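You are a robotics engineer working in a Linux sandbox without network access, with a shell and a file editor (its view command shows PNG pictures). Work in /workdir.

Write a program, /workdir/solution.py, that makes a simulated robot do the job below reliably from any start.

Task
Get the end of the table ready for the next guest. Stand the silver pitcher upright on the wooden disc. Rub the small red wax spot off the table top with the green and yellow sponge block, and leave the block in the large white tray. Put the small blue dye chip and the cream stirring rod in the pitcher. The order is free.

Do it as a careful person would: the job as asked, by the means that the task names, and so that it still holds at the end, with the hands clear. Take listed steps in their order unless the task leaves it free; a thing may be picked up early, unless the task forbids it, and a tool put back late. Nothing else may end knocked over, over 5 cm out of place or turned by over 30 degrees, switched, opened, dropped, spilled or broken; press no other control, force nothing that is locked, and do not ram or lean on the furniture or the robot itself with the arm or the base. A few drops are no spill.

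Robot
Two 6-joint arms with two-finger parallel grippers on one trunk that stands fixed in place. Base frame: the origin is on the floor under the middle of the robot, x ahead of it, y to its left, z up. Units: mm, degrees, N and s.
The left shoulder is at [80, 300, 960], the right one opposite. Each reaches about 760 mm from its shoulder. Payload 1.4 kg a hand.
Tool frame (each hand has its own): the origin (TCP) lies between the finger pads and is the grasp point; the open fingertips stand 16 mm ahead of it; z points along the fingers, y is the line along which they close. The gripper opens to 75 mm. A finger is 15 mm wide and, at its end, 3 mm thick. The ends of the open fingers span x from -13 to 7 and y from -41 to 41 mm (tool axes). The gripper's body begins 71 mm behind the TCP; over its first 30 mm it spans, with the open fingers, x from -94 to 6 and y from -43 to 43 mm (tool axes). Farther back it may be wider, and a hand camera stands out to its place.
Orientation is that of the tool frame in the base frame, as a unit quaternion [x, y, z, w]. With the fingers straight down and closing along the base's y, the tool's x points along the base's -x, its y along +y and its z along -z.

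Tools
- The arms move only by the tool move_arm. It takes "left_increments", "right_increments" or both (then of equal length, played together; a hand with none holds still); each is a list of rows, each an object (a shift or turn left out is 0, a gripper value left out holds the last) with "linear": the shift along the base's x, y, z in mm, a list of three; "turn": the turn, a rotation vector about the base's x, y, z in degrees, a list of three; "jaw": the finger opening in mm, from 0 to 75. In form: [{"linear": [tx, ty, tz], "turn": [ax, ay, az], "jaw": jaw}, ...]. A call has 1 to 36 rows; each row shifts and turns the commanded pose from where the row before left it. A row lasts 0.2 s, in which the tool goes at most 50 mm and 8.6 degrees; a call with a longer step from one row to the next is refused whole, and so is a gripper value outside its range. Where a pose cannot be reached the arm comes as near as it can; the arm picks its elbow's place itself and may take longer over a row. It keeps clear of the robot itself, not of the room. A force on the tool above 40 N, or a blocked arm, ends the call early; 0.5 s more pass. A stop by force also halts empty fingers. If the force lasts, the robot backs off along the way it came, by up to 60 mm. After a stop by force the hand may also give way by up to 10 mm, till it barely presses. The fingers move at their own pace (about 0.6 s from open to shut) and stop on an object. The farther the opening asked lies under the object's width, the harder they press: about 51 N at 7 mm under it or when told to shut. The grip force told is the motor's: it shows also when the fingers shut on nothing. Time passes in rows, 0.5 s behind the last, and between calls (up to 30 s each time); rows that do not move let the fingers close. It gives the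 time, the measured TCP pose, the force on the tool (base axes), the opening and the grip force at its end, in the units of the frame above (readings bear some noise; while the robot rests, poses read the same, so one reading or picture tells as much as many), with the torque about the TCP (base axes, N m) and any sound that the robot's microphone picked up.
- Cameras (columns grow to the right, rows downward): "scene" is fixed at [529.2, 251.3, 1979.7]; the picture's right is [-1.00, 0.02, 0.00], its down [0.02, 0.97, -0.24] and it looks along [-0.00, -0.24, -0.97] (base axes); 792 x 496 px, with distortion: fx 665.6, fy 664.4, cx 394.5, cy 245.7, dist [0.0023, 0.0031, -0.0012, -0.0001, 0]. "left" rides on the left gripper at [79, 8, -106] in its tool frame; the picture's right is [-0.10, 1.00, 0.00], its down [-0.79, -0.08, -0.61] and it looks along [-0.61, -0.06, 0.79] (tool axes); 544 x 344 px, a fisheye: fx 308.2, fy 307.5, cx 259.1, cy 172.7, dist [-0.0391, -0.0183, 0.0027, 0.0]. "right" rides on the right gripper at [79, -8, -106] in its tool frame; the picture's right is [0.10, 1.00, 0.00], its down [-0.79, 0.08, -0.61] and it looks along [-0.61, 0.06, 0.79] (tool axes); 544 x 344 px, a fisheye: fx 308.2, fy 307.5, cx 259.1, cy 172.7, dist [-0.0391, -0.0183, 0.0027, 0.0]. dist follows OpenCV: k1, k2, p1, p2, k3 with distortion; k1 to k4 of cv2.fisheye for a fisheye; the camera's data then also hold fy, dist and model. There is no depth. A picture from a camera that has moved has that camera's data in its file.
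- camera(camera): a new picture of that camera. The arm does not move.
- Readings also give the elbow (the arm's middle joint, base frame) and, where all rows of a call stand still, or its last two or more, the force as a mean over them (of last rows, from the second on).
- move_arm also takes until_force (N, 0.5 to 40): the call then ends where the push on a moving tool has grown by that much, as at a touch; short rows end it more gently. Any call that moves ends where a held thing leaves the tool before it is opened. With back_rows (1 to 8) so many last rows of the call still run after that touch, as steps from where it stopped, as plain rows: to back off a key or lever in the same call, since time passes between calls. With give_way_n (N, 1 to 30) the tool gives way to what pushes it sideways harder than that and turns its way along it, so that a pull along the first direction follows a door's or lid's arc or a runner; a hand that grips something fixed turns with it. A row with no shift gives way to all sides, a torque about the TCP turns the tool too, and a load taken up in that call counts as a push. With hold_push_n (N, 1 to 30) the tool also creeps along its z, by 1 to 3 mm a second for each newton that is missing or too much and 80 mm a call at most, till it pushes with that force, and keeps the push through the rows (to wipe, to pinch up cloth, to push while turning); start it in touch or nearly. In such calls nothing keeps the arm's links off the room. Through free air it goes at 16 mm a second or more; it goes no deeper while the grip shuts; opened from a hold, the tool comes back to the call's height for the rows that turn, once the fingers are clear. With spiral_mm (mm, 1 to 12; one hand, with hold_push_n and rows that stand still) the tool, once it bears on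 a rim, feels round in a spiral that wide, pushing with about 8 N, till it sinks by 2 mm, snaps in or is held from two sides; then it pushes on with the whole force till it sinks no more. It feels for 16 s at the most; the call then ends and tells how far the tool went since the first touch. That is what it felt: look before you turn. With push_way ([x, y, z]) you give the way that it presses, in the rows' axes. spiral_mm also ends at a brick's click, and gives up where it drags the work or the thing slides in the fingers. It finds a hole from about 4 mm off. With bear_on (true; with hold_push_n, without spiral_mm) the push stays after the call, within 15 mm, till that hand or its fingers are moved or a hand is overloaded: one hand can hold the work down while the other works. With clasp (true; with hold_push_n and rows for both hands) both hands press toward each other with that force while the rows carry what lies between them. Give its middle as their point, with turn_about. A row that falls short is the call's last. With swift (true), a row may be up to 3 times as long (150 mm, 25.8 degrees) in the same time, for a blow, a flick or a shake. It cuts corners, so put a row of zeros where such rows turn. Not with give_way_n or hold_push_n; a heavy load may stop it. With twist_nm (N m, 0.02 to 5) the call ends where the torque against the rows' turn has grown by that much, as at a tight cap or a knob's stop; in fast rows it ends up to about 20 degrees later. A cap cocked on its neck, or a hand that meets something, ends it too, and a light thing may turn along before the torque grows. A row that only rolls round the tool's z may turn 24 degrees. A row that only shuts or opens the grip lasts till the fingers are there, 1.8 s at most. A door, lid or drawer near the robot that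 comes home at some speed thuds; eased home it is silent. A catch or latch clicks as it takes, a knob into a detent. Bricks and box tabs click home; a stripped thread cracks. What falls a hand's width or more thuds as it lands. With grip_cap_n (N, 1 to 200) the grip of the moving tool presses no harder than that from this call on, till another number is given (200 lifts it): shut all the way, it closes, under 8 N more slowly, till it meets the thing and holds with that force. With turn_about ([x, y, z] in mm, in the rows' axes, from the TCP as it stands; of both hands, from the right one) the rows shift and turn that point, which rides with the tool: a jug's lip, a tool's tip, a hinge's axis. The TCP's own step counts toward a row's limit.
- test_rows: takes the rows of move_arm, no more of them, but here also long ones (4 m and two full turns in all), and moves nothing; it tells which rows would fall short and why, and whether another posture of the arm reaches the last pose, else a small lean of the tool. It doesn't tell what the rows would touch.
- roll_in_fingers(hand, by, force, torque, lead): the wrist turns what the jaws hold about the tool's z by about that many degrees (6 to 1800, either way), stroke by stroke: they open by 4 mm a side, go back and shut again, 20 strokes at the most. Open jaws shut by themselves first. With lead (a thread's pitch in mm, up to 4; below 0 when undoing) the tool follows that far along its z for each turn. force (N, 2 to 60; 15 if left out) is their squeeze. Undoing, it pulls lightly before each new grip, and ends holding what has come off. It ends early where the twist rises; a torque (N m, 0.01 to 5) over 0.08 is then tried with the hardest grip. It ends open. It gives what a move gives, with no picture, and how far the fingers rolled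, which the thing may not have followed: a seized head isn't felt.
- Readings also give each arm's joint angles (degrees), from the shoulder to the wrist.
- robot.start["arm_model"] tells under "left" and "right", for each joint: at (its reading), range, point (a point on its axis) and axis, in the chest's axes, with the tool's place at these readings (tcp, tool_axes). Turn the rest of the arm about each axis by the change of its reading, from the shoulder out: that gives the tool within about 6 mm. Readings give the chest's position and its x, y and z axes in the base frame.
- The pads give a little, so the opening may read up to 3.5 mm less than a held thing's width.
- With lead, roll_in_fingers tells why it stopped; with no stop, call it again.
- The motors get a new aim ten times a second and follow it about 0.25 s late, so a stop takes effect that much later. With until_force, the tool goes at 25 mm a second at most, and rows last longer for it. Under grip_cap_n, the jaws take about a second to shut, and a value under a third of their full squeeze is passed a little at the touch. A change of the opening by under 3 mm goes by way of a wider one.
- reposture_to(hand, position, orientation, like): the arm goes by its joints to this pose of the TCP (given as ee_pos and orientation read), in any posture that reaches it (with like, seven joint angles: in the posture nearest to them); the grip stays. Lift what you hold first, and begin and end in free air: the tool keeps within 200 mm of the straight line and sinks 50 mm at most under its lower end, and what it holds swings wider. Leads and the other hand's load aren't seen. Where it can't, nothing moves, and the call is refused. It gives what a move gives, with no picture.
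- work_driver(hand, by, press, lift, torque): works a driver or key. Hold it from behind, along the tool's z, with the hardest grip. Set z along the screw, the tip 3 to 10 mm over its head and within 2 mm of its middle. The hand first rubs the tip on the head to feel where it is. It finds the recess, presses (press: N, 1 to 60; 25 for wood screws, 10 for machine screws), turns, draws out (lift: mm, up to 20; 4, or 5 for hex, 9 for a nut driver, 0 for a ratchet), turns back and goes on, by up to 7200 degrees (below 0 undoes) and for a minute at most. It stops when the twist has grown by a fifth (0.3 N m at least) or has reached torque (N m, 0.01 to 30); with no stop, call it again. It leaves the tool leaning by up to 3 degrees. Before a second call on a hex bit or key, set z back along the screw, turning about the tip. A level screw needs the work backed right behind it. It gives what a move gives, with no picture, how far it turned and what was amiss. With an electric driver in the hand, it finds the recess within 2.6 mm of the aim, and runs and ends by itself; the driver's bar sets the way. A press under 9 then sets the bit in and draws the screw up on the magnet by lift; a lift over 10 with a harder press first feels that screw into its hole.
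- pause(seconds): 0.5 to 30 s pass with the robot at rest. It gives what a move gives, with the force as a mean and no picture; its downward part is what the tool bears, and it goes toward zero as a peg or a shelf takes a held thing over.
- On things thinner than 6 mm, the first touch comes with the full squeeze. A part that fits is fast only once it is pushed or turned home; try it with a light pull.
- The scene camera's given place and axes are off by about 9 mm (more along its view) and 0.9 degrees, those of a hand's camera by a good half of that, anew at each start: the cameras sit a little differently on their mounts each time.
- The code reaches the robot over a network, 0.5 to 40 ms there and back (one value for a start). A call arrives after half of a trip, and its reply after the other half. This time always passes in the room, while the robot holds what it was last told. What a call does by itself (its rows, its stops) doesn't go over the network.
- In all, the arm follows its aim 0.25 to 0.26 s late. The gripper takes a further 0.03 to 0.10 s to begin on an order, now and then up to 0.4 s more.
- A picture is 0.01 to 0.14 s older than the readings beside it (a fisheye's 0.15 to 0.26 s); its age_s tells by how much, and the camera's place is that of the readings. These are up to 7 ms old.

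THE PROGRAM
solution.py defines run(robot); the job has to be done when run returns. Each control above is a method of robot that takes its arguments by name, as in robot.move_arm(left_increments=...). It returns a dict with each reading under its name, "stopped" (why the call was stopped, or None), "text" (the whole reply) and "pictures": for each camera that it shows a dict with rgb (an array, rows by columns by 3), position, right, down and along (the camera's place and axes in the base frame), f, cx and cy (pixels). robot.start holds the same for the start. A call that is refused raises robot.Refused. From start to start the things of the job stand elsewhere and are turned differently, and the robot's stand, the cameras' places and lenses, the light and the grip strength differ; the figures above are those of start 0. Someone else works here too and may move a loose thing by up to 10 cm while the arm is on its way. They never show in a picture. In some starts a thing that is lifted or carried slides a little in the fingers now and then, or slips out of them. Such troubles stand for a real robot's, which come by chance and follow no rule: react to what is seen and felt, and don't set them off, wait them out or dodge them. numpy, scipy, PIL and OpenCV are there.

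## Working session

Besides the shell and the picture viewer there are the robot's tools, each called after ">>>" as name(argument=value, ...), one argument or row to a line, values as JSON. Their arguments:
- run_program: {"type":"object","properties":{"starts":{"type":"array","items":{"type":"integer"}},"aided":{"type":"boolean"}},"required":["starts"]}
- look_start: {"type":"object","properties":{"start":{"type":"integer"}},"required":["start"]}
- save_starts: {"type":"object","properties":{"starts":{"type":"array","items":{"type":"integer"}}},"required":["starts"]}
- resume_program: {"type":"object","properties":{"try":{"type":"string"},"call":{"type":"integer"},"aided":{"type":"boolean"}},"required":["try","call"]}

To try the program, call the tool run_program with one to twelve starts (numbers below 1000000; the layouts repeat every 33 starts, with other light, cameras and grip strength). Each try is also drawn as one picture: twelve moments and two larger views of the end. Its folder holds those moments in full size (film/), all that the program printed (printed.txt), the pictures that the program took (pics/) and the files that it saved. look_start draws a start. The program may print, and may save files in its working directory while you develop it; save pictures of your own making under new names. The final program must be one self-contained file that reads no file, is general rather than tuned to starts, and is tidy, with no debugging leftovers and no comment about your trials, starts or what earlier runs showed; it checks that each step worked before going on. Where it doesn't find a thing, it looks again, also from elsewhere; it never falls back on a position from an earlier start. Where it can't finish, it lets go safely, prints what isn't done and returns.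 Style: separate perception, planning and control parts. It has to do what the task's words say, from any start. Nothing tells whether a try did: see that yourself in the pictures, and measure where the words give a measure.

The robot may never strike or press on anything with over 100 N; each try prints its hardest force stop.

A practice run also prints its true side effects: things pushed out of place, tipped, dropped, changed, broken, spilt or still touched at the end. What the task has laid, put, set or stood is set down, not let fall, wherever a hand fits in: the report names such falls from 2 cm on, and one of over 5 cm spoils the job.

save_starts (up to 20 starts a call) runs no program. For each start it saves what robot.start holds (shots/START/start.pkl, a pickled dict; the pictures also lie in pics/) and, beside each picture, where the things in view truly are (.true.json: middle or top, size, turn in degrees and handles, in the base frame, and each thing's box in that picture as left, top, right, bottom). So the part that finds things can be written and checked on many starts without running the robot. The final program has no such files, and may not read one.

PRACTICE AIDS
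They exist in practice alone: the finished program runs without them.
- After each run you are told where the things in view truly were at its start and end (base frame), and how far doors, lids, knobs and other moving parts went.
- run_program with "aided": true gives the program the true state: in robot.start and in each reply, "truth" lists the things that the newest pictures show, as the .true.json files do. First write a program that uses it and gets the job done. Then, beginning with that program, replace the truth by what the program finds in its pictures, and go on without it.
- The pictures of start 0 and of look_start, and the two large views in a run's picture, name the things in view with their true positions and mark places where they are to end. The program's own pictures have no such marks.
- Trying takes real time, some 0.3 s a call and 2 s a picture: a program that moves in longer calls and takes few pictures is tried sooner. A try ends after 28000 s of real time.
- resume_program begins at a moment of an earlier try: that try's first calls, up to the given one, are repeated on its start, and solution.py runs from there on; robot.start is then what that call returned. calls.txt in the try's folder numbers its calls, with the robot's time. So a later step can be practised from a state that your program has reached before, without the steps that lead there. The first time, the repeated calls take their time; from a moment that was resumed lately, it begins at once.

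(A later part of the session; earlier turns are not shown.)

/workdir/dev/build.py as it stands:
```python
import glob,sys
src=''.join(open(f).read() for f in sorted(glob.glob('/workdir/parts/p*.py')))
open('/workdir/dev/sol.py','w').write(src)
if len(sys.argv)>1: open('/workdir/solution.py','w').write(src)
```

>>> run_program(
  starts=[42015,42028,42021,42048,42081,42033,42039,42046,42055,42058,42060,42062],
  aided=true,
)

```text
start 42015: the program ran to its end; ended at 417 s after 222 calls; force stops 0; side effects: none; picture: runs/032_start42015/film.png
truly, at the start (base frame, mm): pouring pitcher middle [645.0, -309.0, 960.0], turned 55.0 degrees; large wooden lid middle [752.0, -73.0, 907.0], turned -33.0 degrees; sponge middle [325.0, -204.0, 916.0]; work tray middle [695.0, -419.0, 920.0], turned 45.0 degrees; dye chip middle [604.0, -64.0, 906.0], turned 160.0 degrees; stirring rod middle [640.0, 149.0, 907.0], turned 135.0 degrees
truly, at the end (base frame, mm): pouring pitcher middle [726.0, -77.0, 970.0], turned -170.0 degrees; large wooden lid middle [752.0, -73.0, 907.0], turned -33.0 degrees; sponge middle [593.0, -350.0, 920.0]; work tray middle [695.0, -419.0, 920.0], turned 45.0 degrees; dye chip middle [757.0, -73.0, 924.0], turned 176.0 degrees; stirring rod middle [762.0, -74.0, 984.0], turned 121.0 degrees
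STEP #14 t30 sponge>wax>table 0.4 r/20
STEP #45 t89 pitcher>table 0.0 r/48
STEP #69 t136 sponge>tray 0.7 r/30
STEP #97 t185 pitcher>table 0.0 r/40
STEP #120 t235 chip>pitcher 0.6 r/36
STEP #154 t298 rod>pitcher 2.8 l/38+10
STEP #191 t368 pitcher>disc 0.0 r/62H
The job is done. t=417 cpu 83

start 42028: the program ran to its end; ended at 403 s after 209 calls; force stops 0; side effects: none; picture: runs/032_start42028/film.png
truly, at the start (base frame, mm): pouring pitcher middle [666.0, -197.0, 960.0], turned 100.0 degrees; large wooden lid middle [687.0, 99.0, 907.0], turned 44.0 degrees; sponge middle [478.0, -291.0, 916.0]; work tray middle [780.0, -240.0, 920.0], turned 90.0 degrees; dye chip middle [622.0, -17.0, 906.0], turned 86.0 degrees; stirring rod middle [447.0, 157.0, 907.0], turned 180.0 degrees
truly, at the end (base frame, mm): pouring pitcher middle [666.0, 80.0, 970.0], turned -138.0 degrees; large wooden lid middle [687.0, 99.0, 907.0], turned 43.0 degrees; sponge middle [664.0, -200.0, 920.0]; work tray middle [780.0, -241.0, 920.0], turned 90.0 degrees; dye chip middle [671.0, 125.0, 924.0], turned 168.0 degrees; stirring rod middle [678.0, 101.0, 984.0], turned -72.0 degrees
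STEP #14 t29 sponge>wax>table 0.4 r/20
STEP #48 t94 pitcher>table 0.5 r/48+10
STEP #76 t151 sponge>tray 1.6 r/45
STEP #102 t199 chip>pitcher 1.3 r/45
STEP #131 t262 pitcher>disc 0.0 l/62H
   #142 NOTE stopped in row 9 (left hand): the arm was blocked; the commanded pose is now the measured one 
   #143 NOTE stopped in row 8 (left hand): the arm was blocked; the commanded pose is now the measured one 
   RECOVER #143 the left arm was stopped: stopped in row 8 (left hand): the arm was blocked; the commanded pose is now the measured one
   #144 NOTE stopped in row 1 (left hand): the held thing left the tool; the commanded pose is now the measured one 
STEP #149 t298 pitcher>disc 0.0 r/62H
STEP #180 t349 rod>pitcher 0.7 l/36
The job is done. t=402 cpu 83

start 42021: the program ran to its end; ended at 469 s after 227 calls; force stops 0; side effects: none; picture: runs/032_start42021/film.png
truly, at the start (base frame, mm): pouring pitcher middle [703.0, -168.0, 960.0], turned 115.0 degrees; large wooden lid middle [578.0, 134.0, 907.0], turned -130.0 degrees; sponge middle [489.0, -213.0, 916.0]; work tray middle [824.0, -181.0, 920.0], turned 105.0 degrees; dye chip middle [461.0, 139.0, 906.0], turned 99.0 degrees; stirring rod middle [397.0, 207.0, 907.0], turned 180.0 degrees
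truly, at the end (base frame, mm): pouring pitcher middle [553.0, 125.0, 970.0], turned -165.0 degrees; large wooden lid middle [578.0, 134.0, 907.0], turned -130.0 degrees; sponge middle [704.0, -166.0, 920.0]; work tray middle [814.0, -182.0, 920.0], turned 105.0 degrees; dye chip middle [601.0, 137.0, 924.0], turned 174.0 degrees; stirring rod middle [577.0, 124.0, 984.0], turned -61.0 degrees
STEP #14 t29 sponge>wax>table 0.4 r/20
STEP #45 t90 tray>table 0.1 r/23
STEP #63 t145 pitcher>table 0.0 r/48
STEP #87 t204 chip>pitcher 0.5 l/12
STEP #114 t255 pitcher>disc 0.0 l/40
   NOTICED pitcher (['pitcher'], False) look 42 pit(4,0,-0) dis(4,-2,-0) tra(2,-1,0) rod(5,-1,0) spo(5,-1,-0)
   RECOVER #121 the pitcher has been moved
STEP #126 t280 pitcher>disc 0.0 l/48
STEP #156 t335 sponge>tray 0.9 r/38
STEP #183 t381 tray>table 0.1 r/23
STEP #199 t413 rod>pitcher 0.7 l/12
The job is done. t=469 cpu 111

start 42048: the program ran to its end; ended at 401 s after 214 calls; force stops 0; side effects: none; picture: runs/032_start42048/film.png
truly, at the start (base frame, mm): pouring pitcher middle [645.0, -309.0, 960.0], turned 55.0 degrees; large wooden lid middle [752.0, -73.0, 907.0], turned -33.0 degrees; sponge middle [325.0, -204.0, 916.0]; work tray middle [695.0, -419.0, 920.0], turned 45.0 degrees; dye chip middle [604.0, -64.0, 906.0], turned 160.0 degrees; stirring rod middle [640.0, 149.0, 907.0], turned 135.0 degrees
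truly, at the end (base frame, mm): pouring pitcher middle [723.0, -78.0, 970.0], turned -173.0 degrees; large wooden lid middle [752.0, -73.0, 907.0], turned -33.0 degrees; sponge middle [596.0, -347.0, 920.0]; work tray middle [695.0, -419.0, 920.0], turned 45.0 degrees; dye chip middle [772.0, -64.0, 924.0], turned 180.0 degrees; stirring rod middle [752.0, -83.0, 985.0], turned -15.0 degrees
STEP #14 t29 sponge>wax>table 0.4 r/20
STEP #45 t89 pitcher>table 0.0 r/48
STEP #69 t135 sponge>tray 0.8 r/30
STEP #96 t183 pitcher>table 0.0 r/40
STEP #120 t232 chip>pitcher 0.7 r/41
STEP #149 t289 rod>pitcher 3.7 l/38+10
STEP #183 t352 pitcher>disc 0.0 r/62H
The job is done. t=401 cpu 79

start 42081: the program ran to its end; ended at 417 s after 225 calls; force stops 0; side effects: none; picture: runs/032_start42081/film.png
truly, at the start (base frame, mm): pouring pitcher middle [645.0, -309.0, 960.0], turned 55.0 degrees; large wooden lid middle [752.0, -73.0, 907.0], turned -33.0 degrees; sponge middle [325.0, -204.0, 916.0]; work tray middle [695.0, -419.0, 920.0], turned 45.0 degrees; dye chip middle [604.0, -64.0, 906.0], turned 160.0 degrees; stirring rod middle [640.0, 149.0, 907.0], turned 135.0 degrees
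truly, at the end (base frame, mm): pouring pitcher middle [726.0, -80.0, 970.0], turned -167.0 degrees; large wooden lid middle [752.0, -73.0, 907.0], turned -33.0 degrees; sponge middle [594.0, -345.0, 920.0]; work tray middle [695.0, -419.0, 920.0], turned 45.0 degrees; dye chip middle [772.0, -59.0, 924.0], turned -173.0 degrees; stirring rod middle [747.0, -70.0, 984.0], turned -121.0 degrees
STEP #14 t29 sponge>wax>table 0.4 r/20
STEP #46 t90 pitcher>table 0.0 r/48
STEP #71 t137 sponge>tray 0.7 r/30
STEP #100 t187 pitcher>table 0.0 r/40
STEP #129 t242 chip>pitcher 0.6 r/36
STEP #157 t297 rod>pitcher 4.6 l/38+10
STEP #195 t369 pitcher>disc 0.0 r/62H
The job is done. t=416 cpu 77

start 42033: the program ran to its end; ended at 423 s after 216 calls; force stops 0; side effects: none; picture: runs/032_start42033/film.png
truly, at the start (base frame, mm): pouring pitcher middle [630.0, -510.0, 960.0], turned -123.0 degrees; large wooden lid middle [778.0, -38.0, 907.0], turned 3.0 degrees; sponge middle [371.0, -228.0, 916.0]; work tray middle [576.0, -401.0, 920.0], turned -133.0 degrees; dye chip middle [600.0, -88.0, 906.0], turned -160.0 degrees; stirring rod middle [640.0, 149.0, 907.0], turned 135.0 degrees; extra long wick middle [523.0, -282.0, 968.0], turned -133.0 degrees; votive jar middle [523.0, -282.0, 929.0], turned -133.0 degrees
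truly, at the end (base frame, mm): pouring pitcher middle [752.0, -47.0, 970.0], turned -161.0 degrees; large wooden lid middle [778.0, -38.0, 907.0], turned 3.0 degrees; sponge middle [517.0, -400.0, 920.0]; work tray middle [580.0, -398.0, 920.0], turned -132.0 degrees; dye chip middle [792.0, -37.0, 924.0], turned -124.0 degrees; stirring rod middle [784.0, -45.0, 984.0], turned -6.0 degrees; extra long wick middle [525.0, -281.0, 968.0], turned -132.0 degrees; votive jar middle [525.0, -281.0, 929.0], turned -132.0 degrees
STEP #14 t27 sponge>wax>tray 0.4 r/20
STEP #48 t95 pitcher>table 0.3 r/48+10
   #60 NOTE stopped in row 9 (right hand): the held thing left the tool; the commanded pose is now the measured one 
   RECOVER #60 the right arm was stopped: stopped in row 9 (right hand): the held thing left the tool; the commanded pose is now the measured one
STEP #65 t127 pitcher>table 0.3 r/48+10
STEP #91 t178 chip>pitcher 0.6 r/36
   NOTICED pitcher ([], True) look 36 pit(-9,-4,-0) dis(-10,1,-0) tra(-10,1,0) chi(-7,1,-3) rod(-9,1,0) spo(-10,1,0) jar(-6,2,0)
   RECOVER #106 the pitcher does not show in its place
STEP #118 t232 chip>pitcher 0.3 r/22
   !! pouring pitcher moved [ 345. -192.  956.] -> [ 397. -183.  956.] before look 40
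   NOTICED chip (['pitcher'], False) look 41 pit(-10,-4,0) dis(-10,-1,-0) tra(-10,0,0) chi(-8,-1,0) rod(-9,-0,0) spo(-10,-0,0) jar(-7,-1,-0)
   RECOVER #122 the pitcher has been moved
STEP #127 t257 chip>pitcher 0.2 r/22
STEP #154 t312 rod>pitcher 2.2 l/38
STEP #187 t374 pitcher>disc 0.0 r/62H
The job is done. t=423 cpu 93

start 42039: the program ran to its end; ended at 444 s after 238 calls; force stops 0; side effects: none; picture: runs/032_start42039/film.png
truly, at the start (base frame, mm): pouring pitcher middle [624.0, -304.0, 960.0], turned 50.0 degrees; large wooden lid middle [758.0, -65.0, 907.0], turned -49.0 degrees; sponge middle [349.0, -235.0, 916.0]; work tray middle [665.0, -418.0, 920.0], turned 40.0 degrees; dye chip middle [580.0, -20.0, 906.0], turned -56.0 degrees; stirring rod middle [640.0, 149.0, 907.0], turned 135.0 degrees; votive jar middle [705.0, -542.0, 929.0], turned 40.0 degrees; extra long wick middle [705.0, -542.0, 968.0], turned 40.0 degrees
truly, at the end (base frame, mm): pouring pitcher middle [730.0, -71.0, 970.0], turned -167.0 degrees; large wooden lid middle [758.0, -65.0, 907.0], turned -49.0 degrees; sponge middle [556.0, -351.0, 920.0]; work tray middle [665.0, -418.0, 920.0], turned 40.0 degrees; dye chip middle [752.0, -86.0, 924.0], turned -142.0 degrees; stirring rod middle [762.0, -71.0, 984.0], turned -30.0 degrees; extra long wick middle [705.0, -542.0, 968.0], turned 40.0 degrees
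STEP #14 t29 sponge>wax>table 0.4 r/20
STEP #45 t91 pitcher>table 0.0 r/48
STEP #76 t149 sponge>tray 0.7 r/30
STEP #102 t196 pitcher>table 0.0 r/48
STEP #130 t251 chip>pitcher 0.9 l/41
   !! dye chip moved [580. -20. 906.] -> [613.  27. 906.] before look 43
   NOTICED chip (['chip'], False) look 44 pit(0,2,-0) dis(-2,2,-1) tra(-2,3,0) chi(-0,3,-0) rod(-0,4,0) spo(-2,3,-0)
   RECOVER #137 the chip has been moved
STEP #142 t280 chip>pitcher 0.8 l/41
STEP #174 t338 rod>pitcher 1.5 l/38
STEP #207 t396 pitcher>disc 0.0 r/62H
The job is done. t=444 cpu 84

start 42046: the program ran to its end; ended at 529 s after 283 calls; force stops 0; side effects: none; picture: runs/032_start42046/film.png
truly, at the start (base frame, mm): pouring pitcher middle [770.0, -347.0, 960.0], turned -43.0 degrees; large wooden lid middle [781.0, 19.0, 907.0], turned -128.0 degrees; sponge middle [404.0, -230.0, 916.0]; work tray middle [653.0, -380.0, 920.0], turned -53.0 degrees; dye chip middle [671.0, 84.0, 906.0], turned -137.0 degrees; stirring rod middle [640.0, 149.0, 907.0], turned 135.0 degrees; votive jar middle [527.0, -412.0, 929.0], turned -53.0 degrees; extra long wick middle [527.0, -412.0, 968.0], turned -53.0 degrees
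truly, at the end (base frame, mm): pouring pitcher middle [757.0, 26.0, 970.0], turned 160.0 degrees; large wooden lid middle [781.0, 19.0, 907.0], turned -128.0 degrees; sponge middle [612.0, -362.0, 920.0]; work tray middle [645.0, -385.0, 920.0], turned -53.0 degrees; dye chip middle [818.0, 14.0, 927.0], turned 4.0 degrees; stirring rod middle [777.0, 23.0, 984.0], turned 99.0 degrees; extra long wick middle [519.0, -417.0, 968.0], turned -53.0 degrees; votive jar middle [519.0, -417.0, 929.0], turned -53.0 degrees
STEP #14 t28 sponge>wax>tray 1.9 r/45
STEP #51 t103 tray>table 0.3 r/27
STEP #68 t138 pitcher>table 0.3 r/48+10
STEP #97 t195 tray>table 0.2 r/27
STEP #113 t222 chip>pitcher 2.9 l/52
   !! dye chip moved [671.  84. 906.] -> [638.   7. 906.] before look 38
   NOTICED chip (['chip'], False) look 39 pit(-3,-2,-0) dis(-5,-1,-0) tra(-7,1,1) chi(-4,0,-0) rod(-4,-0,-0) spo(-7,1,0) jar(-5,1,0)
   RECOVER #120 the chip has been moved
STEP #125 t247 chip>pitcher 4.3 l/45+10
   RECOVER #135 the grip missed
STEP #140 t281 rod>pitcher 1.9 l/38
STEP #176 t344 pitcher>disc 0.1 l/68H
   RECOVER #192 no place for it is in reach
STEP #204 t393 pitcher>disc 0.8 l/68H
   RECOVER #216 the pitcher has slipped out of the fingers
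   #217 NOTE stopped in row 1 (left hand): the held thing left the tool; the commanded pose is now the measured one 
STEP #222 t424 chip>pitcher 9.5 r/49
   !! pouring pitcher moved [393. -96. 956.] -> [402. -76. 956.] before look 80
STEP #253 t481 pitcher>disc 1.5 l/68H
The job is done. t=529 cpu 98

start 42055: the program ran to its end; ended at 396 s after 198 calls; force stops 0; side effects: none; picture: runs/032_start42055/film.png
truly, at the start (base frame, mm): pouring pitcher middle [609.0, -470.0, 960.0], turned 149.0 degrees; large wooden lid middle [711.0, -63.0, 907.0], turned -164.0 degrees; sponge middle [371.0, -190.0, 916.0]; work tray middle [716.0, -412.0, 920.0], turned 139.0 degrees; dye chip middle [658.0, 74.0, 906.0], turned -88.0 degrees; stirring rod middle [640.0, 149.0, 907.0], turned 135.0 degrees
truly, at the end (base frame, mm): pouring pitcher middle [686.0, -54.0, 970.0], turned 160.0 degrees; large wooden lid middle [711.0, -63.0, 907.0], turned -164.0 degrees; sponge middle [624.0, -496.0, 920.0]; work tray middle [718.0, -414.0, 920.0], turned 140.0 degrees; dye chip middle [724.0, -73.0, 924.0], turned -73.0 degrees; stirring rod middle [722.0, -67.0, 984.0], turned 74.0 degrees
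STEP #14 t29 sponge>wax>table 0.4 r/20
STEP #47 t94 pitcher>table 0.0 r/62H
STEP #76 t153 chip>pitcher 1.2 l/49
STEP #110 t216 rod>pitcher 2.2 l/38
STEP #141 t298 pitcher>disc 0.0 l/62H
STEP #172 t350 sponge>tray 1.2 r/38
The job is done. t=396 cpu 91

start 42058: the program ran to its end; ended at 364 s after 207 calls; force stops 0; side effects: none; picture: runs/032_start42058/film.png
truly, at the start (base frame, mm): pouring pitcher middle [627.0, -497.0, 960.0], turned -127.0 degrees; large wooden lid middle [677.0, -111.0, 907.0], turned 41.0 degrees; sponge middle [340.0, -194.0, 916.0]; work tray middle [581.0, -385.0, 920.0], turned -137.0 degrees; dye chip middle [637.0, 28.0, 906.0], turned 69.0 degrees; stirring rod middle [640.0, 149.0, 907.0], turned 135.0 degrees; extra long wick middle [536.0, -263.0, 968.0], turned -137.0 degrees; votive jar middle [536.0, -263.0, 929.0], turned -137.0 degrees
truly, at the end (base frame, mm): pouring pitcher middle [646.0, -114.0, 970.0], turned -167.0 degrees; large wooden lid middle [677.0, -111.0, 907.0], turned 41.0 degrees; sponge middle [523.0, -378.0, 920.0]; work tray middle [582.0, -385.0, 920.0], turned -137.0 degrees; dye chip middle [719.0, -115.0, 924.0], turned 52.0 degrees; stirring rod middle [671.0, -95.0, 985.0], turned 55.0 degrees; extra long wick middle [536.0, -263.0, 968.0], turned -137.0 degrees; votive jar middle [536.0, -263.0, 929.0], turned -137.0 degrees
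STEP #14 t28 sponge>wax>tray 0.4 r/20
STEP #51 t98 pitcher>table 0.3 r/48+10
STEP #79 t153 chip>pitcher 3.2 l/45
STEP #114 t216 rod>pitcher 2.0 l/38
STEP #149 t275 pitcher>disc 0.0 r/62H
   #166 NOTE stopped in row 8 (right hand): the held thing left the tool; the commanded pose is now the measured one 
   RECOVER #166 the right arm was stopped: stopped in row 8 (right hand): the held thing left the tool; the commanded pose is now the measured one
STEP #171 t310 pitcher>disc 0.0 r/48H
The job is done. t=364 cpu 59

start 42060: the program ran to its end; ended at 448 s after 223 calls; force stops 0; side effects: none; picture: runs/032_start42060/film.png
truly, at the start (base frame, mm): pouring pitcher middle [740.0, -478.0, 960.0], turned -109.0 degrees; large wooden lid middle [795.0, -71.0, 907.0], turned 26.0 degrees; sponge middle [356.0, -177.0, 916.0]; work tray middle [661.0, -385.0, 920.0], turned -119.0 degrees; dye chip middle [525.0, -14.0, 906.0], turned 3.0 degrees; stirring rod middle [640.0, 149.0, 907.0], turned 135.0 degrees; votive jar middle [580.0, -283.0, 929.0], turned -119.0 degrees; extra long wick middle [580.0, -283.0, 968.0], turned -119.0 degrees
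truly, at the end (base frame, mm): pouring pitcher middle [764.0, -78.0, 970.0], turned -170.0 degrees; large wooden lid middle [795.0, -71.0, 907.0], turned 26.0 degrees; sponge middle [597.0, -396.0, 920.0]; work tray middle [655.0, -384.0, 920.0], turned -119.0 degrees; dye chip middle [798.0, -74.0, 924.0], turned -16.0 degrees; stirring rod middle [796.0, -66.0, 984.0], turned -10.0 degrees; extra long wick middle [574.0, -282.0, 968.0], turned -119.0 degrees; votive jar middle [574.0, -282.0, 929.0], turned -119.0 degrees
STEP #14 t28 sponge>wax>tray 1.0 r/30
STEP #48 t101 tray>table 0.1 r/23
STEP #65 t138 pitcher>table 0.8 r/54
STEP #94 t196 tray>table 0.2 r/23
STEP #110 t230 pitcher>table 0.8 r/54
STEP #136 t283 chip>pitcher 0.4 r/30
STEP #165 t338 rod>pitcher 2.5 l/38
STEP #195 t399 pitcher>disc 0.1 r/68H
The job is done. t=448 cpu 88

start 42062: the program ran to its end; ended at 320 s after 164 calls; force stops 0; side effects: none; picture: runs/032_start42062/film.png
truly, at the start (base frame, mm): pouring pitcher middle [686.0, -474.0, 960.0], turned -135.0 degrees; large wooden lid middle [801.0, -87.0, 907.0], turned 133.0 degrees; sponge middle [351.0, -222.0, 916.0]; work tray middle [657.0, -356.0, 920.0], turned -145.0 degrees; dye chip middle [598.0, -35.0, 906.0], turned -142.0 degrees; stirring rod middle [640.0, 149.0, 907.0], turned 135.0 degrees; votive jar middle [630.0, -229.0, 929.0], turned -145.0 degrees; extra long wick middle [630.0, -228.0, 968.0], turned -145.0 degrees
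truly, at the end (base frame, mm): pouring pitcher middle [770.0, -87.0, 970.0], turned -176.0 degrees; large wooden lid middle [801.0, -87.0, 907.0], turned 133.0 degrees; sponge middle [590.0, -331.0, 920.0]; work tray middle [658.0, -355.0, 920.0], turned -145.0 degrees; dye chip middle [799.0, -85.0, 924.0], turned -154.0 degrees; stirring rod middle [803.0, -79.0, 984.0], turned -18.0 degrees; extra long wick middle [630.0, -228.0, 968.0], turned -145.0 degrees; votive jar middle [630.0, -228.0, 929.0], turned -145.0 degrees
STEP #14 t28 sponge>wax>tray 1.6 r/30
STEP #50 t102 pitcher>table 1.9 r/60+10
STEP #76 t155 chip>pitcher 0.7 r/41
STEP #104 t209 rod>pitcher 3.4 l/38+10
STEP #136 t271 pitcher>disc 0.4 r/68H
The job is done. t=320 cpu 60
```

```bash
cd /workdir; ls; python3 dev/build.py; python3 dev/lint.py; wc -l parts/* dev/sol.py; cat solution.py | head -20
```

```text
dev
parts
parts_v1
parts_v2
parts_v3
parts_v4
parts_v5
parts_v6
parts_v7
pics
runs
shots
solution.py
start0
view
unused []
dups set()
attrs never read set()
   279 parts/p0_base.py
   371 parts/p1_see.py
   253 parts/p2_fit.py
   446 parts/p3_world.py
   218 parts/p4_space.py
   737 parts/p5_plan.py
   175 parts/p6_arms.py
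   386 parts/p7_job.py
  2865 dev/sol.py
  5730 total
import sys
sys.path.insert(0,'/workdir/dev')
from rec import run
```

```bash
cd /workdir; cat parts/p7_job.py
```

```text
# ======================================================================================
# The job
# ======================================================================================

THINGS = ("tray", "pitcher", "disc", "jar", "sponge", "chip", "rod")
MOST_STEPS, MOST_ALARMS = 26, 4
FARTHEST_MOVE = 150.0


class Moved(Trouble):
    """A thing is not where it was last seen."""


@contextmanager
def reporting(doing):
    """Lets the job go on after trouble in something that it can try anew, or do without."""
    try:
        yield
    except Trouble as trouble:
        print(f"In {doing}: {trouble}.")


def has_moved(thing, before, after):
    shift, angle = gap_between(before, after)
    return shift > 15 or thing in ("pitcher", "rod") and angle > 15


def parked(hand):
    return joints_for(hand, aimed_tool(hand, [300, 450 * SIDE[hand], 1100], 25))


class Job:
    """Looks, takes the step that the strategy chooses, and looks again, till nothing is left to do."""

    def __init__(self, robot):
        self.robot, self.world = robot, World(robot.start)
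        self.arms = {hand: Arm(robot, self.world, hand) for hand in SIDE}
        self.failures, self.alarms = [], 0

    def planner(self):
        return Strategy(self.world, self.failures)

    def run(self):
        """Tells what is left undone."""
        self.prepare()
        for _ in range(MOST_STEPS):
            step = self.planner().next_step()
            if not step.hand and self.planner().undone():
                self.look_around(self.unseen)
                step = self.planner().next_step()
            if not step.hand:
                break
            self.attempt(step)
        step = self.planner().tray_back(last=True)
        if step.hand:
            self.attempt(step)
        return self.planner().undone()

    def attempt(self, step):
        try:
            self.carry_out(step)
            self.alarms = 0
        except Trouble as trouble:
            print(f"With the {step.thing}: {trouble}.")
            if isinstance(trouble, Moved):
                self.alarms += 1
            else:
                self.failures.append(step)
            self.recover(step.hand)
        self.park(step.hand)
        self.survey()

    # ---- looking

    def view(self, camera):
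        """A new picture, placed by the present estimate."""
        return self.world.view(camera, self.robot.camera(camera=camera)["pictures"][camera])

    def look(self, camera):
        """A new picture that has refined the estimate."""
        return self.world.track(self.view(camera))

    def prepare(self):
        """Gets the arms out of the scene camera's way, finds the things, and matches each arm with them."""
        world = self.world
        for hand in SIDE:
            world.fit_mount(hand, self.robot.start["pictures"][hand])
            with reporting("raising the arms"):
                self.unfold(hand)
        for _ in range(3):
            view = self.view("scene")
            if world.search(view, "table"):
                break
        else:
            raise Trouble("the table is not to be seen")
        for thing in THINGS:
            world.search(view, thing)
        world.check_wax(world.track(view))
        for hand in SIDE:
            self.park(hand)
        for hand in SIDE:
            for posture in self.planner().lookouts(hand)[:2]:
                with reporting("looking around"):
                    self.arms[hand].travel(posture)
                    self.look(hand)
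            self.park(hand)
        self.survey()

    def survey(self):
        """Finds every thing anew with the scene camera, and what it does not show with the hands' cameras."""
        world, view = self.world, self.look("scene")
        for thing in THINGS:
            gone = not world.locate(view, thing) and world.is_absent(view, thing)
            if gone and thing not in ("tray", "disc", *world.holders):
                world.forget(thing)
        world.check_wax(view)
        self.look_around(self.missing)
        if world.tray_home is None and "tray" in world.anchors:
            world.tray_home = inverse(world.pose("table")) @ world.pose("tray")

    def missing(self):
        things = [thing for thing in THINGS if thing not in self.world.anchors and thing != "jar"]
        return things + ["wax"] * (self.world.spot is None)

    def unseen(self):
        """What is missing, and what has been dealt with but not seen since."""
        world = self.world
        inside = [thing for thing in world.riding_with("pitcher") if thing not in world.seen_inside]
        return self.missing() + inside + ["wax"] * world.rubbed_unseen

    def look_around(self, sought):
        """Looks from one side after another, for as long as sought names any things."""
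        world = self.world
        for hand in SIDE:
            for posture in self.planner().lookouts(hand):
                if not sought():
                    break
                with reporting("looking around"):
                    self.arms[hand].travel(posture)
                for camera in (hand, "scene"):
                    view = self.look(camera)
                    for thing in sought():
                        if thing == "wax":
                            world.check_wax(view)
                        else:
                            world.locate(view, thing)
            self.park(hand)

    def notice_moves(self, hand, target):
        """Looks with a hand's camera and the scene's, and follows what has been moved.

        Tells which things have moved, and whether the target seems gone without showing elsewhere."""
        def seems_gone(name):
            return any(world.is_absent(view, name) for view in (near, far)) and \
                not any(world.is_present(view, name) for view in (near, far))

        world, before = self.world, self.world.poses()
        near, far = self.look(hand), self.look("scene")
        standing_free = [thing for thing in THINGS if thing in before and thing not in world.holders]
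        if target in standing_free and world.held(hand) != "pitcher":
            world.refit(near, target)
        lost = [thing for thing in standing_free
                if seems_gone(thing) and not any(world.search(view, thing, FARTHEST_MOVE) for view in (far, near))]
        moved = [thing for thing in standing_free if has_moved(thing, before[thing], world.pose(thing))]
        shaded = world.held(hand) and not world.is_absent(far, target)
        return moved, target in lost and not shaded

    def confirm(self, hand, thing):
        """Makes sure that a thing is still in its place, and that nothing has been put in the way to it."""
        moved, lost = self.notice_moves(hand, thing)
        if moved and self.alarms < MOST_ALARMS:
            raise Moved(f"the {moved[0]} has been moved")
        if lost and self.alarms < MOST_ALARMS / 2:
            raise Moved(f"the {thing} does not show in its place")

    # ---- handling

    def unfold(self, hand):
        """Parks a hand before any thing is known.

        Before it rises it draws away from its own base if it is folded against it, and aside if it hangs low."""
        world, arm, tool = self.world, self.arms[hand], self.world.tool(hand)
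        if own_gap(world.joints[hand]) < 0:
            arm.move(shifted(tool, 55 * unit((tool[:3, 3] - arm_base(hand)) * [1, 1, 0])))
        elif place(tool, PALM)[:, 2].min() < TABLE_Z:
            arm.move(shifted(tool, [0, 60 * SIDE[hand], 0]))
        rise = arm.line_to(shifted(world.tool(hand), max(TABLE_Z + 90 - tool[2, 3], 0) * UP))
        arm.follow(np.vstack([rise[leeway(rise) > 2], parked(hand)]), QUICK)

    def park(self, hand):
        """Takes an empty hand out of the way; if that fails, it draws clear, looks, and tries again."""
        for _ in range(4):
            with reporting("drawing back"):
                if np.abs(self.world.joints[hand] - parked(hand)).max() > 4:
                    self.arms[hand].travel(parked(hand))
                return
            self.draw_clear(hand)
            self.look("scene")
        raise Trouble(f"the {hand} arm cannot be drawn back")

    def carry_out(self, step):
        self.approach(step)
        if step.thing == "tray":
            self.slide_tray(step)
            return
        self.pick_up(step)
        if len(step.stations) > 1:
            self.wipe(step.hand)
        self.put_down(step.hand, step.stations[-1])

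    def approach(self, step):
        """Brings the open fingers around a thing, looking twice on the way."""
        def target(back):
            return world.pose(thing) @ step.grip @ frame((0, 0, -back))

        world, thing, hand, arm = self.world, step.thing, step.hand, self.arms[step.hand]
        arm.set_jaws(HOLDS[thing].before)
        arm.travel(self.planner().viewpoint(hand, target(0)))
        self.confirm(hand, thing)
        arm.travel(world.joints_to(hand, target(STAND_OFF)))
        self.confirm(hand, thing)
        arm.arrive(target(STAND_OFF / 2), within=2.5)
        arm.arrive(target(0), within=2)

    def grasp(self, hand, thing):
        """Shuts the fingers; if they have only caught the side of the rod's knob, they reach deeper and shut again."""
        arm, hold = self.arms[hand], HOLDS[thing]
        width = arm.set_jaws(0, hold.squeeze)
        if thing == "rod" and 2 * ROD_THIN + 1 < width < 2 * ROD_THICK - 2:
            arm.set_jaws(2 * ROD_THICK + 9)
            arm.move(self.world.tool(hand) @ frame((0, 0, 6)), GENTLE, within=2)
            width = arm.set_jaws(0, hold.squeeze)
        if not hold.widths[0] < width < hold.widths[1]:
            raise Trouble("the grip missed")

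    def pick_up(self, step):
        world, thing, hand, arm = self.world, step.thing, step.hand, self.arms[step.hand]
        self.grasp(hand, thing)
        lifted = self.planner().lifted(hand, thing, step.tip) @ step.grip
        world.put(thing, world.pose(thing), IN_HAND_SIGMA.get(thing, resting(3, 3)), hand)
        world.lifts[thing] += 1
        if thing == "pitcher":
            arm.exert(9.81 * MASSES["pitcher"] * UP, world.anchors["pitcher"][:3] @ [0, 0, 50, 1])
        arm.move(lifted, GENTLE, within=5)
        if world.is_tracked(thing):
            self.look(hand)

    def tool_for(self, hand, station, pose):
        """The tool's pose that brings its load to a pose of a station."""
        world = self.world
        grip = np.eye(4) if station.of_tool else inverse(world.pose(world.held(hand))) @ world.tool(hand)
        return world.pose(station.base) @ pose @ grip

    def bring(self, hand, station):
        """Brings a hand's load to the entry of the best goal, also if it slides or things are moved meanwhile."""
        world, arm, choice = self.world, self.arms[hand], None
        for short in [130] * (station.base != "table") + [0] * 4:
            choice = self.planner().goal_for_load(hand, station, choice)
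            if choice is None:
                raise Trouble("no place for it is in reach")
            entry, goal = station.entries[choice], station.goals[choice]
            arm.travel(world.joints_to(hand, self.tool_for(hand, station, entry)), short)
            moved, lost = self.notice_moves(hand, station.base)
            if lost and not self.alarms:
                raise Moved(f"the {station.base} does not show in its place")
            shift, angle = gap_between(world.tool(hand), self.tool_for(hand, station, entry))
            if not short and not moved and shift < 25 and angle < 12:
                arm.arrive(self.tool_for(hand, station, entry), within=2.5)
                return entry, goal
        raise Trouble("things do not stay in their places")

    def put_down(self, hand, station):
        world, arm, thing = self.world, self.arms[hand], self.world.held(hand)
        entry, goal = self.bring(hand, station)
        arm.move(self.tool_for(hand, station, between(entry, goal, [0.7])[0]), GENTLE, within=2.5)
        arm.move(self.tool_for(hand, station, goal), GENTLE, learn=0)
        arm.relax()
        arm.set_jaws(max(HOLDS[thing].after, world.opening(hand) + 8))
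        if station.of_tool:
            world.put(thing, world.pose("pitcher"), resting(3, 3), "pitcher")
            arm.move(self.tool_for(hand, station, entry), GENTLE)
        else:
            holder = "pitcher" if station.base == "pitcher" else None
            world.put(thing, world.pose(station.base) @ goal, resting(6, 6), holder)
            arm.move(world.tool(hand) @ BACKED_OFF, GENTLE)
        if station.base == "pitcher":
            view = self.look(hand)
            for inside in world.riding_with("pitcher"):
                world.search_pitcher(view, inside)

    def wipe(self, hand):
        """Presses the sponge on the wax and rubs in circles."""
        world, arm = self.world, self.arms[hand]
        station = self.planner().wax_station()
        down = self.tool_for(hand, station, self.bring(hand, station)[1])
        on_wax = shifted(world.pose("sponge"), down[:3, 3] - world.tool(hand)[:3, 3])
        room = self.planner().room_around("sponge", on_wax)
        arm.move(down, GENTLE, learn=0)
        arm.exert(-5 * UP)
        turns = np.radians(np.arange(0, 1801, 30))
        radii = np.clip(room - 10, 6, 26) * np.minimum(1, np.minimum(0.4 + turns / 25, np.minimum(turns, turns[::-1])))
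        strokes = np.stack([radii * np.cos(turns), radii * np.sin(turns), 0 * turns], 1)
        arm.follow(world.joints_to(hand, frame(down[:3, 3] + strokes, down[:3, :3])), STEADY, learn=0)
        world.rubbings, world.rubbed_unseen = world.rubbings + 1, True
        arm.relax()
        arm.move(shifted(down, 30 * UP))

    def slide_tray(self, step):
        """Slides the tray over the table, with its wall loose between the fingers."""
        world, hand, arm, station = self.world, step.hand, self.arms[step.hand], step.stations[0]
        arm.set_jaws(straddling_opening(step.grip), HOLDS["tray"].squeeze)
        planner, start = self.planner(), world.tool(hand)
        grip = inverse(world.pose("tray")) @ start
        world.slides += 1
        arm.exert((0, 0, 0))
        try:
            arm.move(world.pose("table") @ station.goals[step.choices[0]] @ grip, GENTLE, within=15, learn=0.7)
        finally:
            poses = planner.imagine("tray", planner.slid(start, world.tool(hand))).poses
            for thing in set(planner.load("tray")) - set(world.holders):
                world.put(thing, poses[thing], resting(12, 5))
        arm.relax()
        arm.set_jaws(HOLDS["tray"].after)
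        arm.move(world.tool(hand) @ BACKED_OFF, GENTLE)

    # ---- after trouble

    def recover(self, hand):
        """Sets down what a hand still holds, at a free place or else on the spot, and draws the hand clear."""
        world, arm, thing = self.world, self.arms[hand], self.world.held(hand)
        for as_it_hangs in (False, True) * 2:
            if not world.held(hand) or arm.has_lost_its_load():
                break
            with reporting(f"setting the {thing} down"):
                self.set_aside(hand, as_it_hangs)
                return
            if as_it_hangs and world.held(hand) and self.lower(hand):
                break
        if world.held(hand):
            world.let_go(thing, resting(20, 20))
        self.draw_clear(hand)

    def set_aside(self, hand, as_it_hangs):
        world, thing = self.world, self.world.held(hand)
        with reporting(f"lifting the {thing}"):
            self.arms[hand].move(shifted(world.tool(hand), 15 * UP), GENTLE)
        if self.arms[hand].has_lost_its_load():
            raise Trouble("it is no longer in the fingers")
        station = self.planner().table_station(thing)
        self.put_down(hand, self.planner().as_it_hangs(hand, station) if as_it_hangs else station)
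        world.let_go(thing, resting(20, 20) if as_it_hangs else resting(6, 6))

    def lower(self, hand):
        """Lowers a load that is over the table, and tells whether it has come down."""
        def height():
            pose = world.pose(thing)
            return place(pose, BODIES[thing][:, :3])[:, 2].min() - world.support_z(pose[:3, 3])

        world, arm, thing = self.world, self.arms[hand], self.world.held(hand)
        if arm.has_lost_its_load() or not over_table(world.pose("table"), world.pose(thing)[:3, 3], 25):
            return False
        with reporting(f"lowering the {thing}"):
            arm.move(shifted(world.tool(hand), -height() * UP), GENTLE)
        return height() < 25

    def draw_clear(self, hand):
        """Eases off, opens the fingers, and takes them a short way from whatever is near."""
        arm, wide = self.arms[hand], max(self.world.opening(hand) + 16, 42)
        for _ in range(4):
            with reporting("letting go"):
                arm.relax()
                arm.set_jaws(wide)
                break
        with reporting("drawing clear"):
            arm.move(self.planner().way_out(hand), GENTLE)


def run(robot):
    job = Job(robot)
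    try:
        undone = job.run()
    except Trouble as trouble:
        undone = [str(trouble)] + (job.planner().undone() if "table" in job.world.anchors else [])
    print("Not done: " + "; ".join(undone) + "." if undone else "The job is done.")
```

```bash
cd /workdir; cat parts/p6_arms.py; sed -n 1,110p parts/p0_base.py
```

```text
# ======================================================================================
# Control: moving an arm
# ======================================================================================

class Trouble(Exception):
    """A step did not go as planned."""


# The longest row, in mm and degrees, at each pace.
LONGEST, QUICK, STEADY, GENTLE = (45.0, 8.0), (32.0, 7.0), (16.0, 4.0), (7.0, 2.0)
MOST_ROWS = 36

# The joints' stiffness in N m a degree, and how many degrees friction lets them trail.
STIFFNESS = np.radians([80, 80, 80, 10, 10, 10])
STICTION = np.array([0.16, 0.58, 0.5, 0.38, 0.33, 0.27])


def steps_between(start, end, pace):
    """The poses after each row of a straight move."""
    shift, angle = gap_between(start, end)
    return between(start, end, np.linspace(0, 1, int(max(shift / pace[0], angle / pace[1])) + 2))[1:]


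class Arm:
    """One arm.  Its joints are soft, so they are aimed beyond where they should be by what friction and
    the load take, and by a bounded trim that is learnt from where they come to rest."""

    def __init__(self, robot, world, hand):
        self.robot, self.world, self.hand = robot, world, hand
        self.aim, self.wanted = world.told[hand], world.joints[hand]
        self.lead, self.trim, self.load_trim = np.zeros(6), np.zeros(6), None
        self.force, self.lever = np.zeros(3), np.zeros(3)
        self.aim_is_sure = True

    def send(self, aims, jaw=None, **options):
        """Aims the tool at some poses in turn, then sets the fingers if an opening is given, and lets all settle."""
        poses = [self.aim]
        for aim in aims:
            poses += list(steps_between(poses[-1], aim, LONGEST))
        rows = [{"linear": (b - a)[:3, 3].tolist(), "turn": to_rotvec(b[:3, :3] @ a[:3, :3].T).tolist()}
                for a, b in zip(poses, poses[1:])]
        rows += [{}, {}] if jaw is None else [{"jaw": min(float(jaw), FULL_OPENING)}, {}, {}]
        try:
            for first in range(0, len(rows), MOST_ROWS):
                self.play(rows[first:first + MOST_ROWS], poses[min(first + MOST_ROWS, len(poses) - 1)], options)
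                if jaw is None and self.has_lost_its_load():
                    raise Trouble(f"the {self.world.held(self.hand)} has slipped out of the fingers")
        except Trouble:
            self.wanted, self.lead = self.world.joints[self.hand], np.zeros(6)
            raise

    def play(self, rows, aim, options):
        """One call of the robot, whose rows end at an aim; if it ends early, the aim stays somewhere near the tool.

        An arm that only trails under its load, and presses on nothing, is not taken to be blocked."""
        try:
            reply = self.robot.move_arm(**{self.hand + "_increments": rows}, **options)
        except self.robot.Refused as refusal:
            raise Trouble(f"a move was refused: {refusal}")
        self.world.read(reply)
        holding_still = self.aim_for(self.world.joints[self.hand])
        if reply["stopped"]:
            self.aim, self.aim_is_sure = self.world.told[self.hand], False
            trails = gap_between(aim, holding_still)[0] < 25 and np.linalg.norm(self.world.force(self.hand)) < 8
            if not (trails and "blocked" in reply["stopped"]):
                raise Trouble(f"the {self.hand} arm was stopped: {reply['stopped']}")
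        elif "out of reach" in reply["text"]:
            self.aim, self.aim_is_sure = holding_still, False
            raise Trouble(f"the {self.hand} arm cannot go that way")
        else:
            self.aim = aim

    def has_lost_its_load(self):
        load = self.world.held(self.hand)
        return load is not None and self.world.opening(self.hand) < HOLDS[load].widths[0]

    def aim_for(self, joints):
        """The pose that the tool must be told for the joints to stand at some readings."""
        tool, points, axes = arm_chain(self.hand, joints)
        torque = (np.cross(place(tool, self.lever[None]) - points, self.force / 1000) * axes).sum(-1)
        aimed = joints + self.lead + self.trim + torque / STIFFNESS + (0 if self.load_trim is None else self.load_trim)
        lowest = np.maximum(JOINT_LOW, [-180, -180, STRAIGHT_ELBOW + 6, -180, -180, -180])
        return tool_pose(self.hand, np.clip(aimed, lowest, JOINT_HIGH))

    def paced(self, postures, pace):
        """A posture for each row of a move through some postures, easing in and out."""
        corners = np.vstack([self.wanted, postures])
        if np.isnan(corners).any():
            raise Trouble(f"a pose is out of the {self.hand} arm's reach")
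        dense = np.vstack([corners[:1]] + [np.linspace(a, b, int(np.abs(b - a).max() * 3) + 2)[1:]
                                           for a, b in zip(corners, corners[1:])])
        poses = tool_pose(self.hand, dense)
        shift, angle = gap_between(poses[:-1], poses[1:])
        spent = np.append(0, np.cumsum(np.maximum(shift / pace[0], angle / pace[1]) + 1e-9))
        count = int(spent[-1] + 1.8)
        steps = np.minimum(np.minimum(np.arange(1, count + 1), np.arange(count, 0, -1)) / 2, 1)
        return np.stack([np.interp(np.cumsum(steps) * spent[-1] / steps.sum(), spent, column) for column in dense.T], 1)

    def follow(self, postures, pace, learn=0.4):
        """Moves through postures and comes to rest; a share of the error that is left goes into the trim.

        A new load is first taken up on the spot."""
        aims, paced = [], self.paced(postures, pace)
        if gap_between(self.aim, self.aim_for(self.wanted))[0] > 28:
            self.send(self.easing_off())
        for joints in paced:
            self.lead = np.clip(self.lead + 4 * (joints - self.wanted), -STICTION, STICTION)
            self.wanted = joints
            aims.append(self.aim_for(joints))
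        self.send(aims)
        error = learn * (self.wanted - self.world.joints[self.hand])
        if self.load_trim is None:
            self.trim = np.clip(self.trim + error, -2, 2)
        else:
            self.load_trim = np.clip(self.load_trim + error, -4, 4)
        self.wanted = self.world.joints[self.hand]

    def line_to(self, target):
        """The postures on a straight move of the tool."""
        tool = self.world.tool(self.hand)
        joints = self.world.joints_to(self.hand, np.vstack([tool[None], steps_between(tool, target, (10, 2.5))]))
        return joints[1:] + np.nan_to_num(self.world.joints[self.hand] - joints[0])

    def move(self, target, pace=STEADY, within=None, learn=0.4):
        """Moves the tool in a straight line, and then corrects its place till it is within so many mm."""
        self.follow(self.line_to(target), pace, learn)
        for _ in range(3 if within else 0):
            shift, angle = gap_between(self.world.tool(self.hand), target)
            if shift < within and angle < 1.2:
                break
            self.follow(self.line_to(target), GENTLE, learn=0.6)

    def arrive(self, target, within):
        """Moves the tool gently to a place that it must not miss."""
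        self.move(target, GENTLE, within)
        if gap_between(self.world.tool(self.hand), target)[0] > within + 8:
            raise Trouble(f"the {self.hand} hand does not get to its place")

    def travel(self, goal, short=0.0):
        """Goes by a free way to a posture, or stops so many mm short of it.

        Where it comes to rest in free air tells anew what it is aimed at."""
        world, hand = self.world, self.hand
        space = Space(world, hand, without=world.riding_with(hand))
        route = None if np.isnan(goal).any() else space.route(self.wanted, goal)
        if route is None:
            raise Trouble(f"the {hand} arm has no free way")
        beyond = np.flatnonzero(gap_between(tool_pose(hand, route), tool_pose(hand, goal))[0] >= short)
        if len(beyond):
            pace = QUICK if world.held(hand) is None else STEADY
            self.follow(route[:beyond[-1] + 1], pace, learn=0.4 * self.aim_is_sure)
            if not self.aim_is_sure:
                self.aim, self.aim_is_sure = self.aim_for(self.wanted), self.load_trim is None

    def exert(self, force, lever=(0, 0, 0)):
        """From now on the tool pushes with a force, which acts at a point of its frame."""
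        self.force, self.lever, self.load_trim = np.array(force, float), np.array(lever, float), np.zeros(6)

    def easing_off(self):
        """Aims that take away what was aimed beyond the joints' friction, so that they do not creep on."""
        self.lead = np.zeros(6)
        return steps_between(self.aim, self.aim_for(self.wanted), GENTLE)

    def relax(self):
        """Eases off till the tool pushes on nothing."""
        self.force, self.load_trim = np.zeros(3), None
        self.send(self.easing_off())
        self.wanted = self.world.joints[self.hand]

    def set_jaws(self, opening, squeeze=200):
        """Opens or shuts the fingers, and tells the opening that they came to."""
        self.send(self.easing_off(), opening, grip_cap_n=squeeze)
        return self.world.opening(self.hand)
"""Gets the end of the table ready for the next guest.

The wax spot is rubbed off with the sponge, the sponge is left in the tray, the dye chip and the
stirring rod go into the pitcher, and the pitcher is stood on the wooden disc.

Parts: geometry, perception, planning, control, and the job itself.  Units are mm, degrees and N.
"""
import copy
import itertools
from collections import Counter, namedtuple
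from contextlib import contextmanager

import cv2
import numpy as np
from scipy.spatial import ConvexHull
from scipy.spatial.transform import Rotation

# ======================================================================================
# Geometry: frames, the arms and the shapes of the things
# ======================================================================================

UP = np.array([0.0, 0.0, 1.0])
SIDE = {"left": 1, "right": -1}


def turn(axis, degrees):
    """Rotation matrices about the x, y or z axis (0, 1, 2); degrees may be an array."""
    angle = np.radians(np.asarray(degrees, float))
    i, j = (axis + 1) % 3, (axis + 2) % 3
    matrix = np.zeros(angle.shape + (3, 3))
    matrix[..., axis, axis] = 1
    matrix[..., i, i] = matrix[..., j, j] = np.cos(angle)
    matrix[..., j, i] = np.sin(angle)
    matrix[..., i, j] = -np.sin(angle)
    return matrix


def frame(position=(0, 0, 0), axes=None):
    """Homogeneous frames from positions and rotation matrices."""
    position = np.asarray(position, float)
    axes = np.eye(3) if axes is None else np.asarray(axes, float)
    result = np.zeros(np.broadcast_shapes(position.shape[:-1], axes.shape[:-2]) + (4, 4))
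    result[..., :3, :3], result[..., :3, 3], result[..., 3, 3] = axes, position, 1
    return result


def inverse(pose):
    axes = np.swapaxes(pose[..., :3, :3], -1, -2)
    return frame(-(axes @ pose[..., :3, 3:])[..., 0], axes)


def place(pose, points):
    """Points given in a frame, expressed in its parent."""
    return points @ np.swapaxes(pose[..., :3, :3], -1, -2) + pose[..., None, :3, 3]


def shifted(pose, shift):
    result = np.array(pose, float)
    result[..., :3, 3] += shift
    return result


def standing(x, y, z, yaw=0.0):
    """The frame of an upright thing."""
    return frame(np.stack(np.broadcast_arrays(x, y, z), -1), turn(2, yaw))


def heading(vector):
    return np.degrees(np.arctan2(vector[..., 1], vector[..., 0]))


def yaw_of(pose):
    return heading(pose[..., :3, 0])


def wrap(degrees):
    return (degrees + 180) % 360 - 180


def unit(vector):
    return vector / (np.linalg.norm(vector, axis=-1, keepdims=True) + 1e-12)


def dot(a, b):
    return (a * b).sum(-1, keepdims=True)


def from_rotvec(degrees):
    return Rotation.from_rotvec(degrees, degrees=True).as_matrix()


def to_rotvec(axes):
    return Rotation.from_matrix(axes).as_rotvec(degrees=True)


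def gap_between(a, b):
    """How far apart two frames are: (mm, degrees)."""
    trace = np.einsum("...ij,...ij", a[..., :3, :3], b[..., :3, :3])
    return (np.linalg.norm(a[..., :3, 3] - b[..., :3, 3], axis=-1),
            np.degrees(np.arccos(np.clip((trace - 1) / 2, -1, 1))))


def between(a, b, shares):
    """Frames on the straight way from one frame to another."""
    shares = np.asarray(shares, float)[:, None]
    return frame(a[:3, 3] + shares * (b - a)[:3, 3],
                 from_rotvec(shares * to_rotvec(b[:3, :3] @ a[:3, :3].T)) @ a[:3, :3])


def tilt_of(pose):
```

```bash
cd /workdir; python3 dev/build.py x; wc -l solution.py; grep -n "open(\|pickle\|truth\|imwrite\|import " solution.py; python3 -c "import solution"; cp -r parts parts_v8
```

```text
2865 solution.py
8:import copy
9:import itertools
10:from collections import Counter, namedtuple
11:from contextlib import contextmanager
13:import cv2
14:import numpy as np
15:from scipy.spatial import ConvexHull
16:from scipy.spatial.transform import Rotation
```

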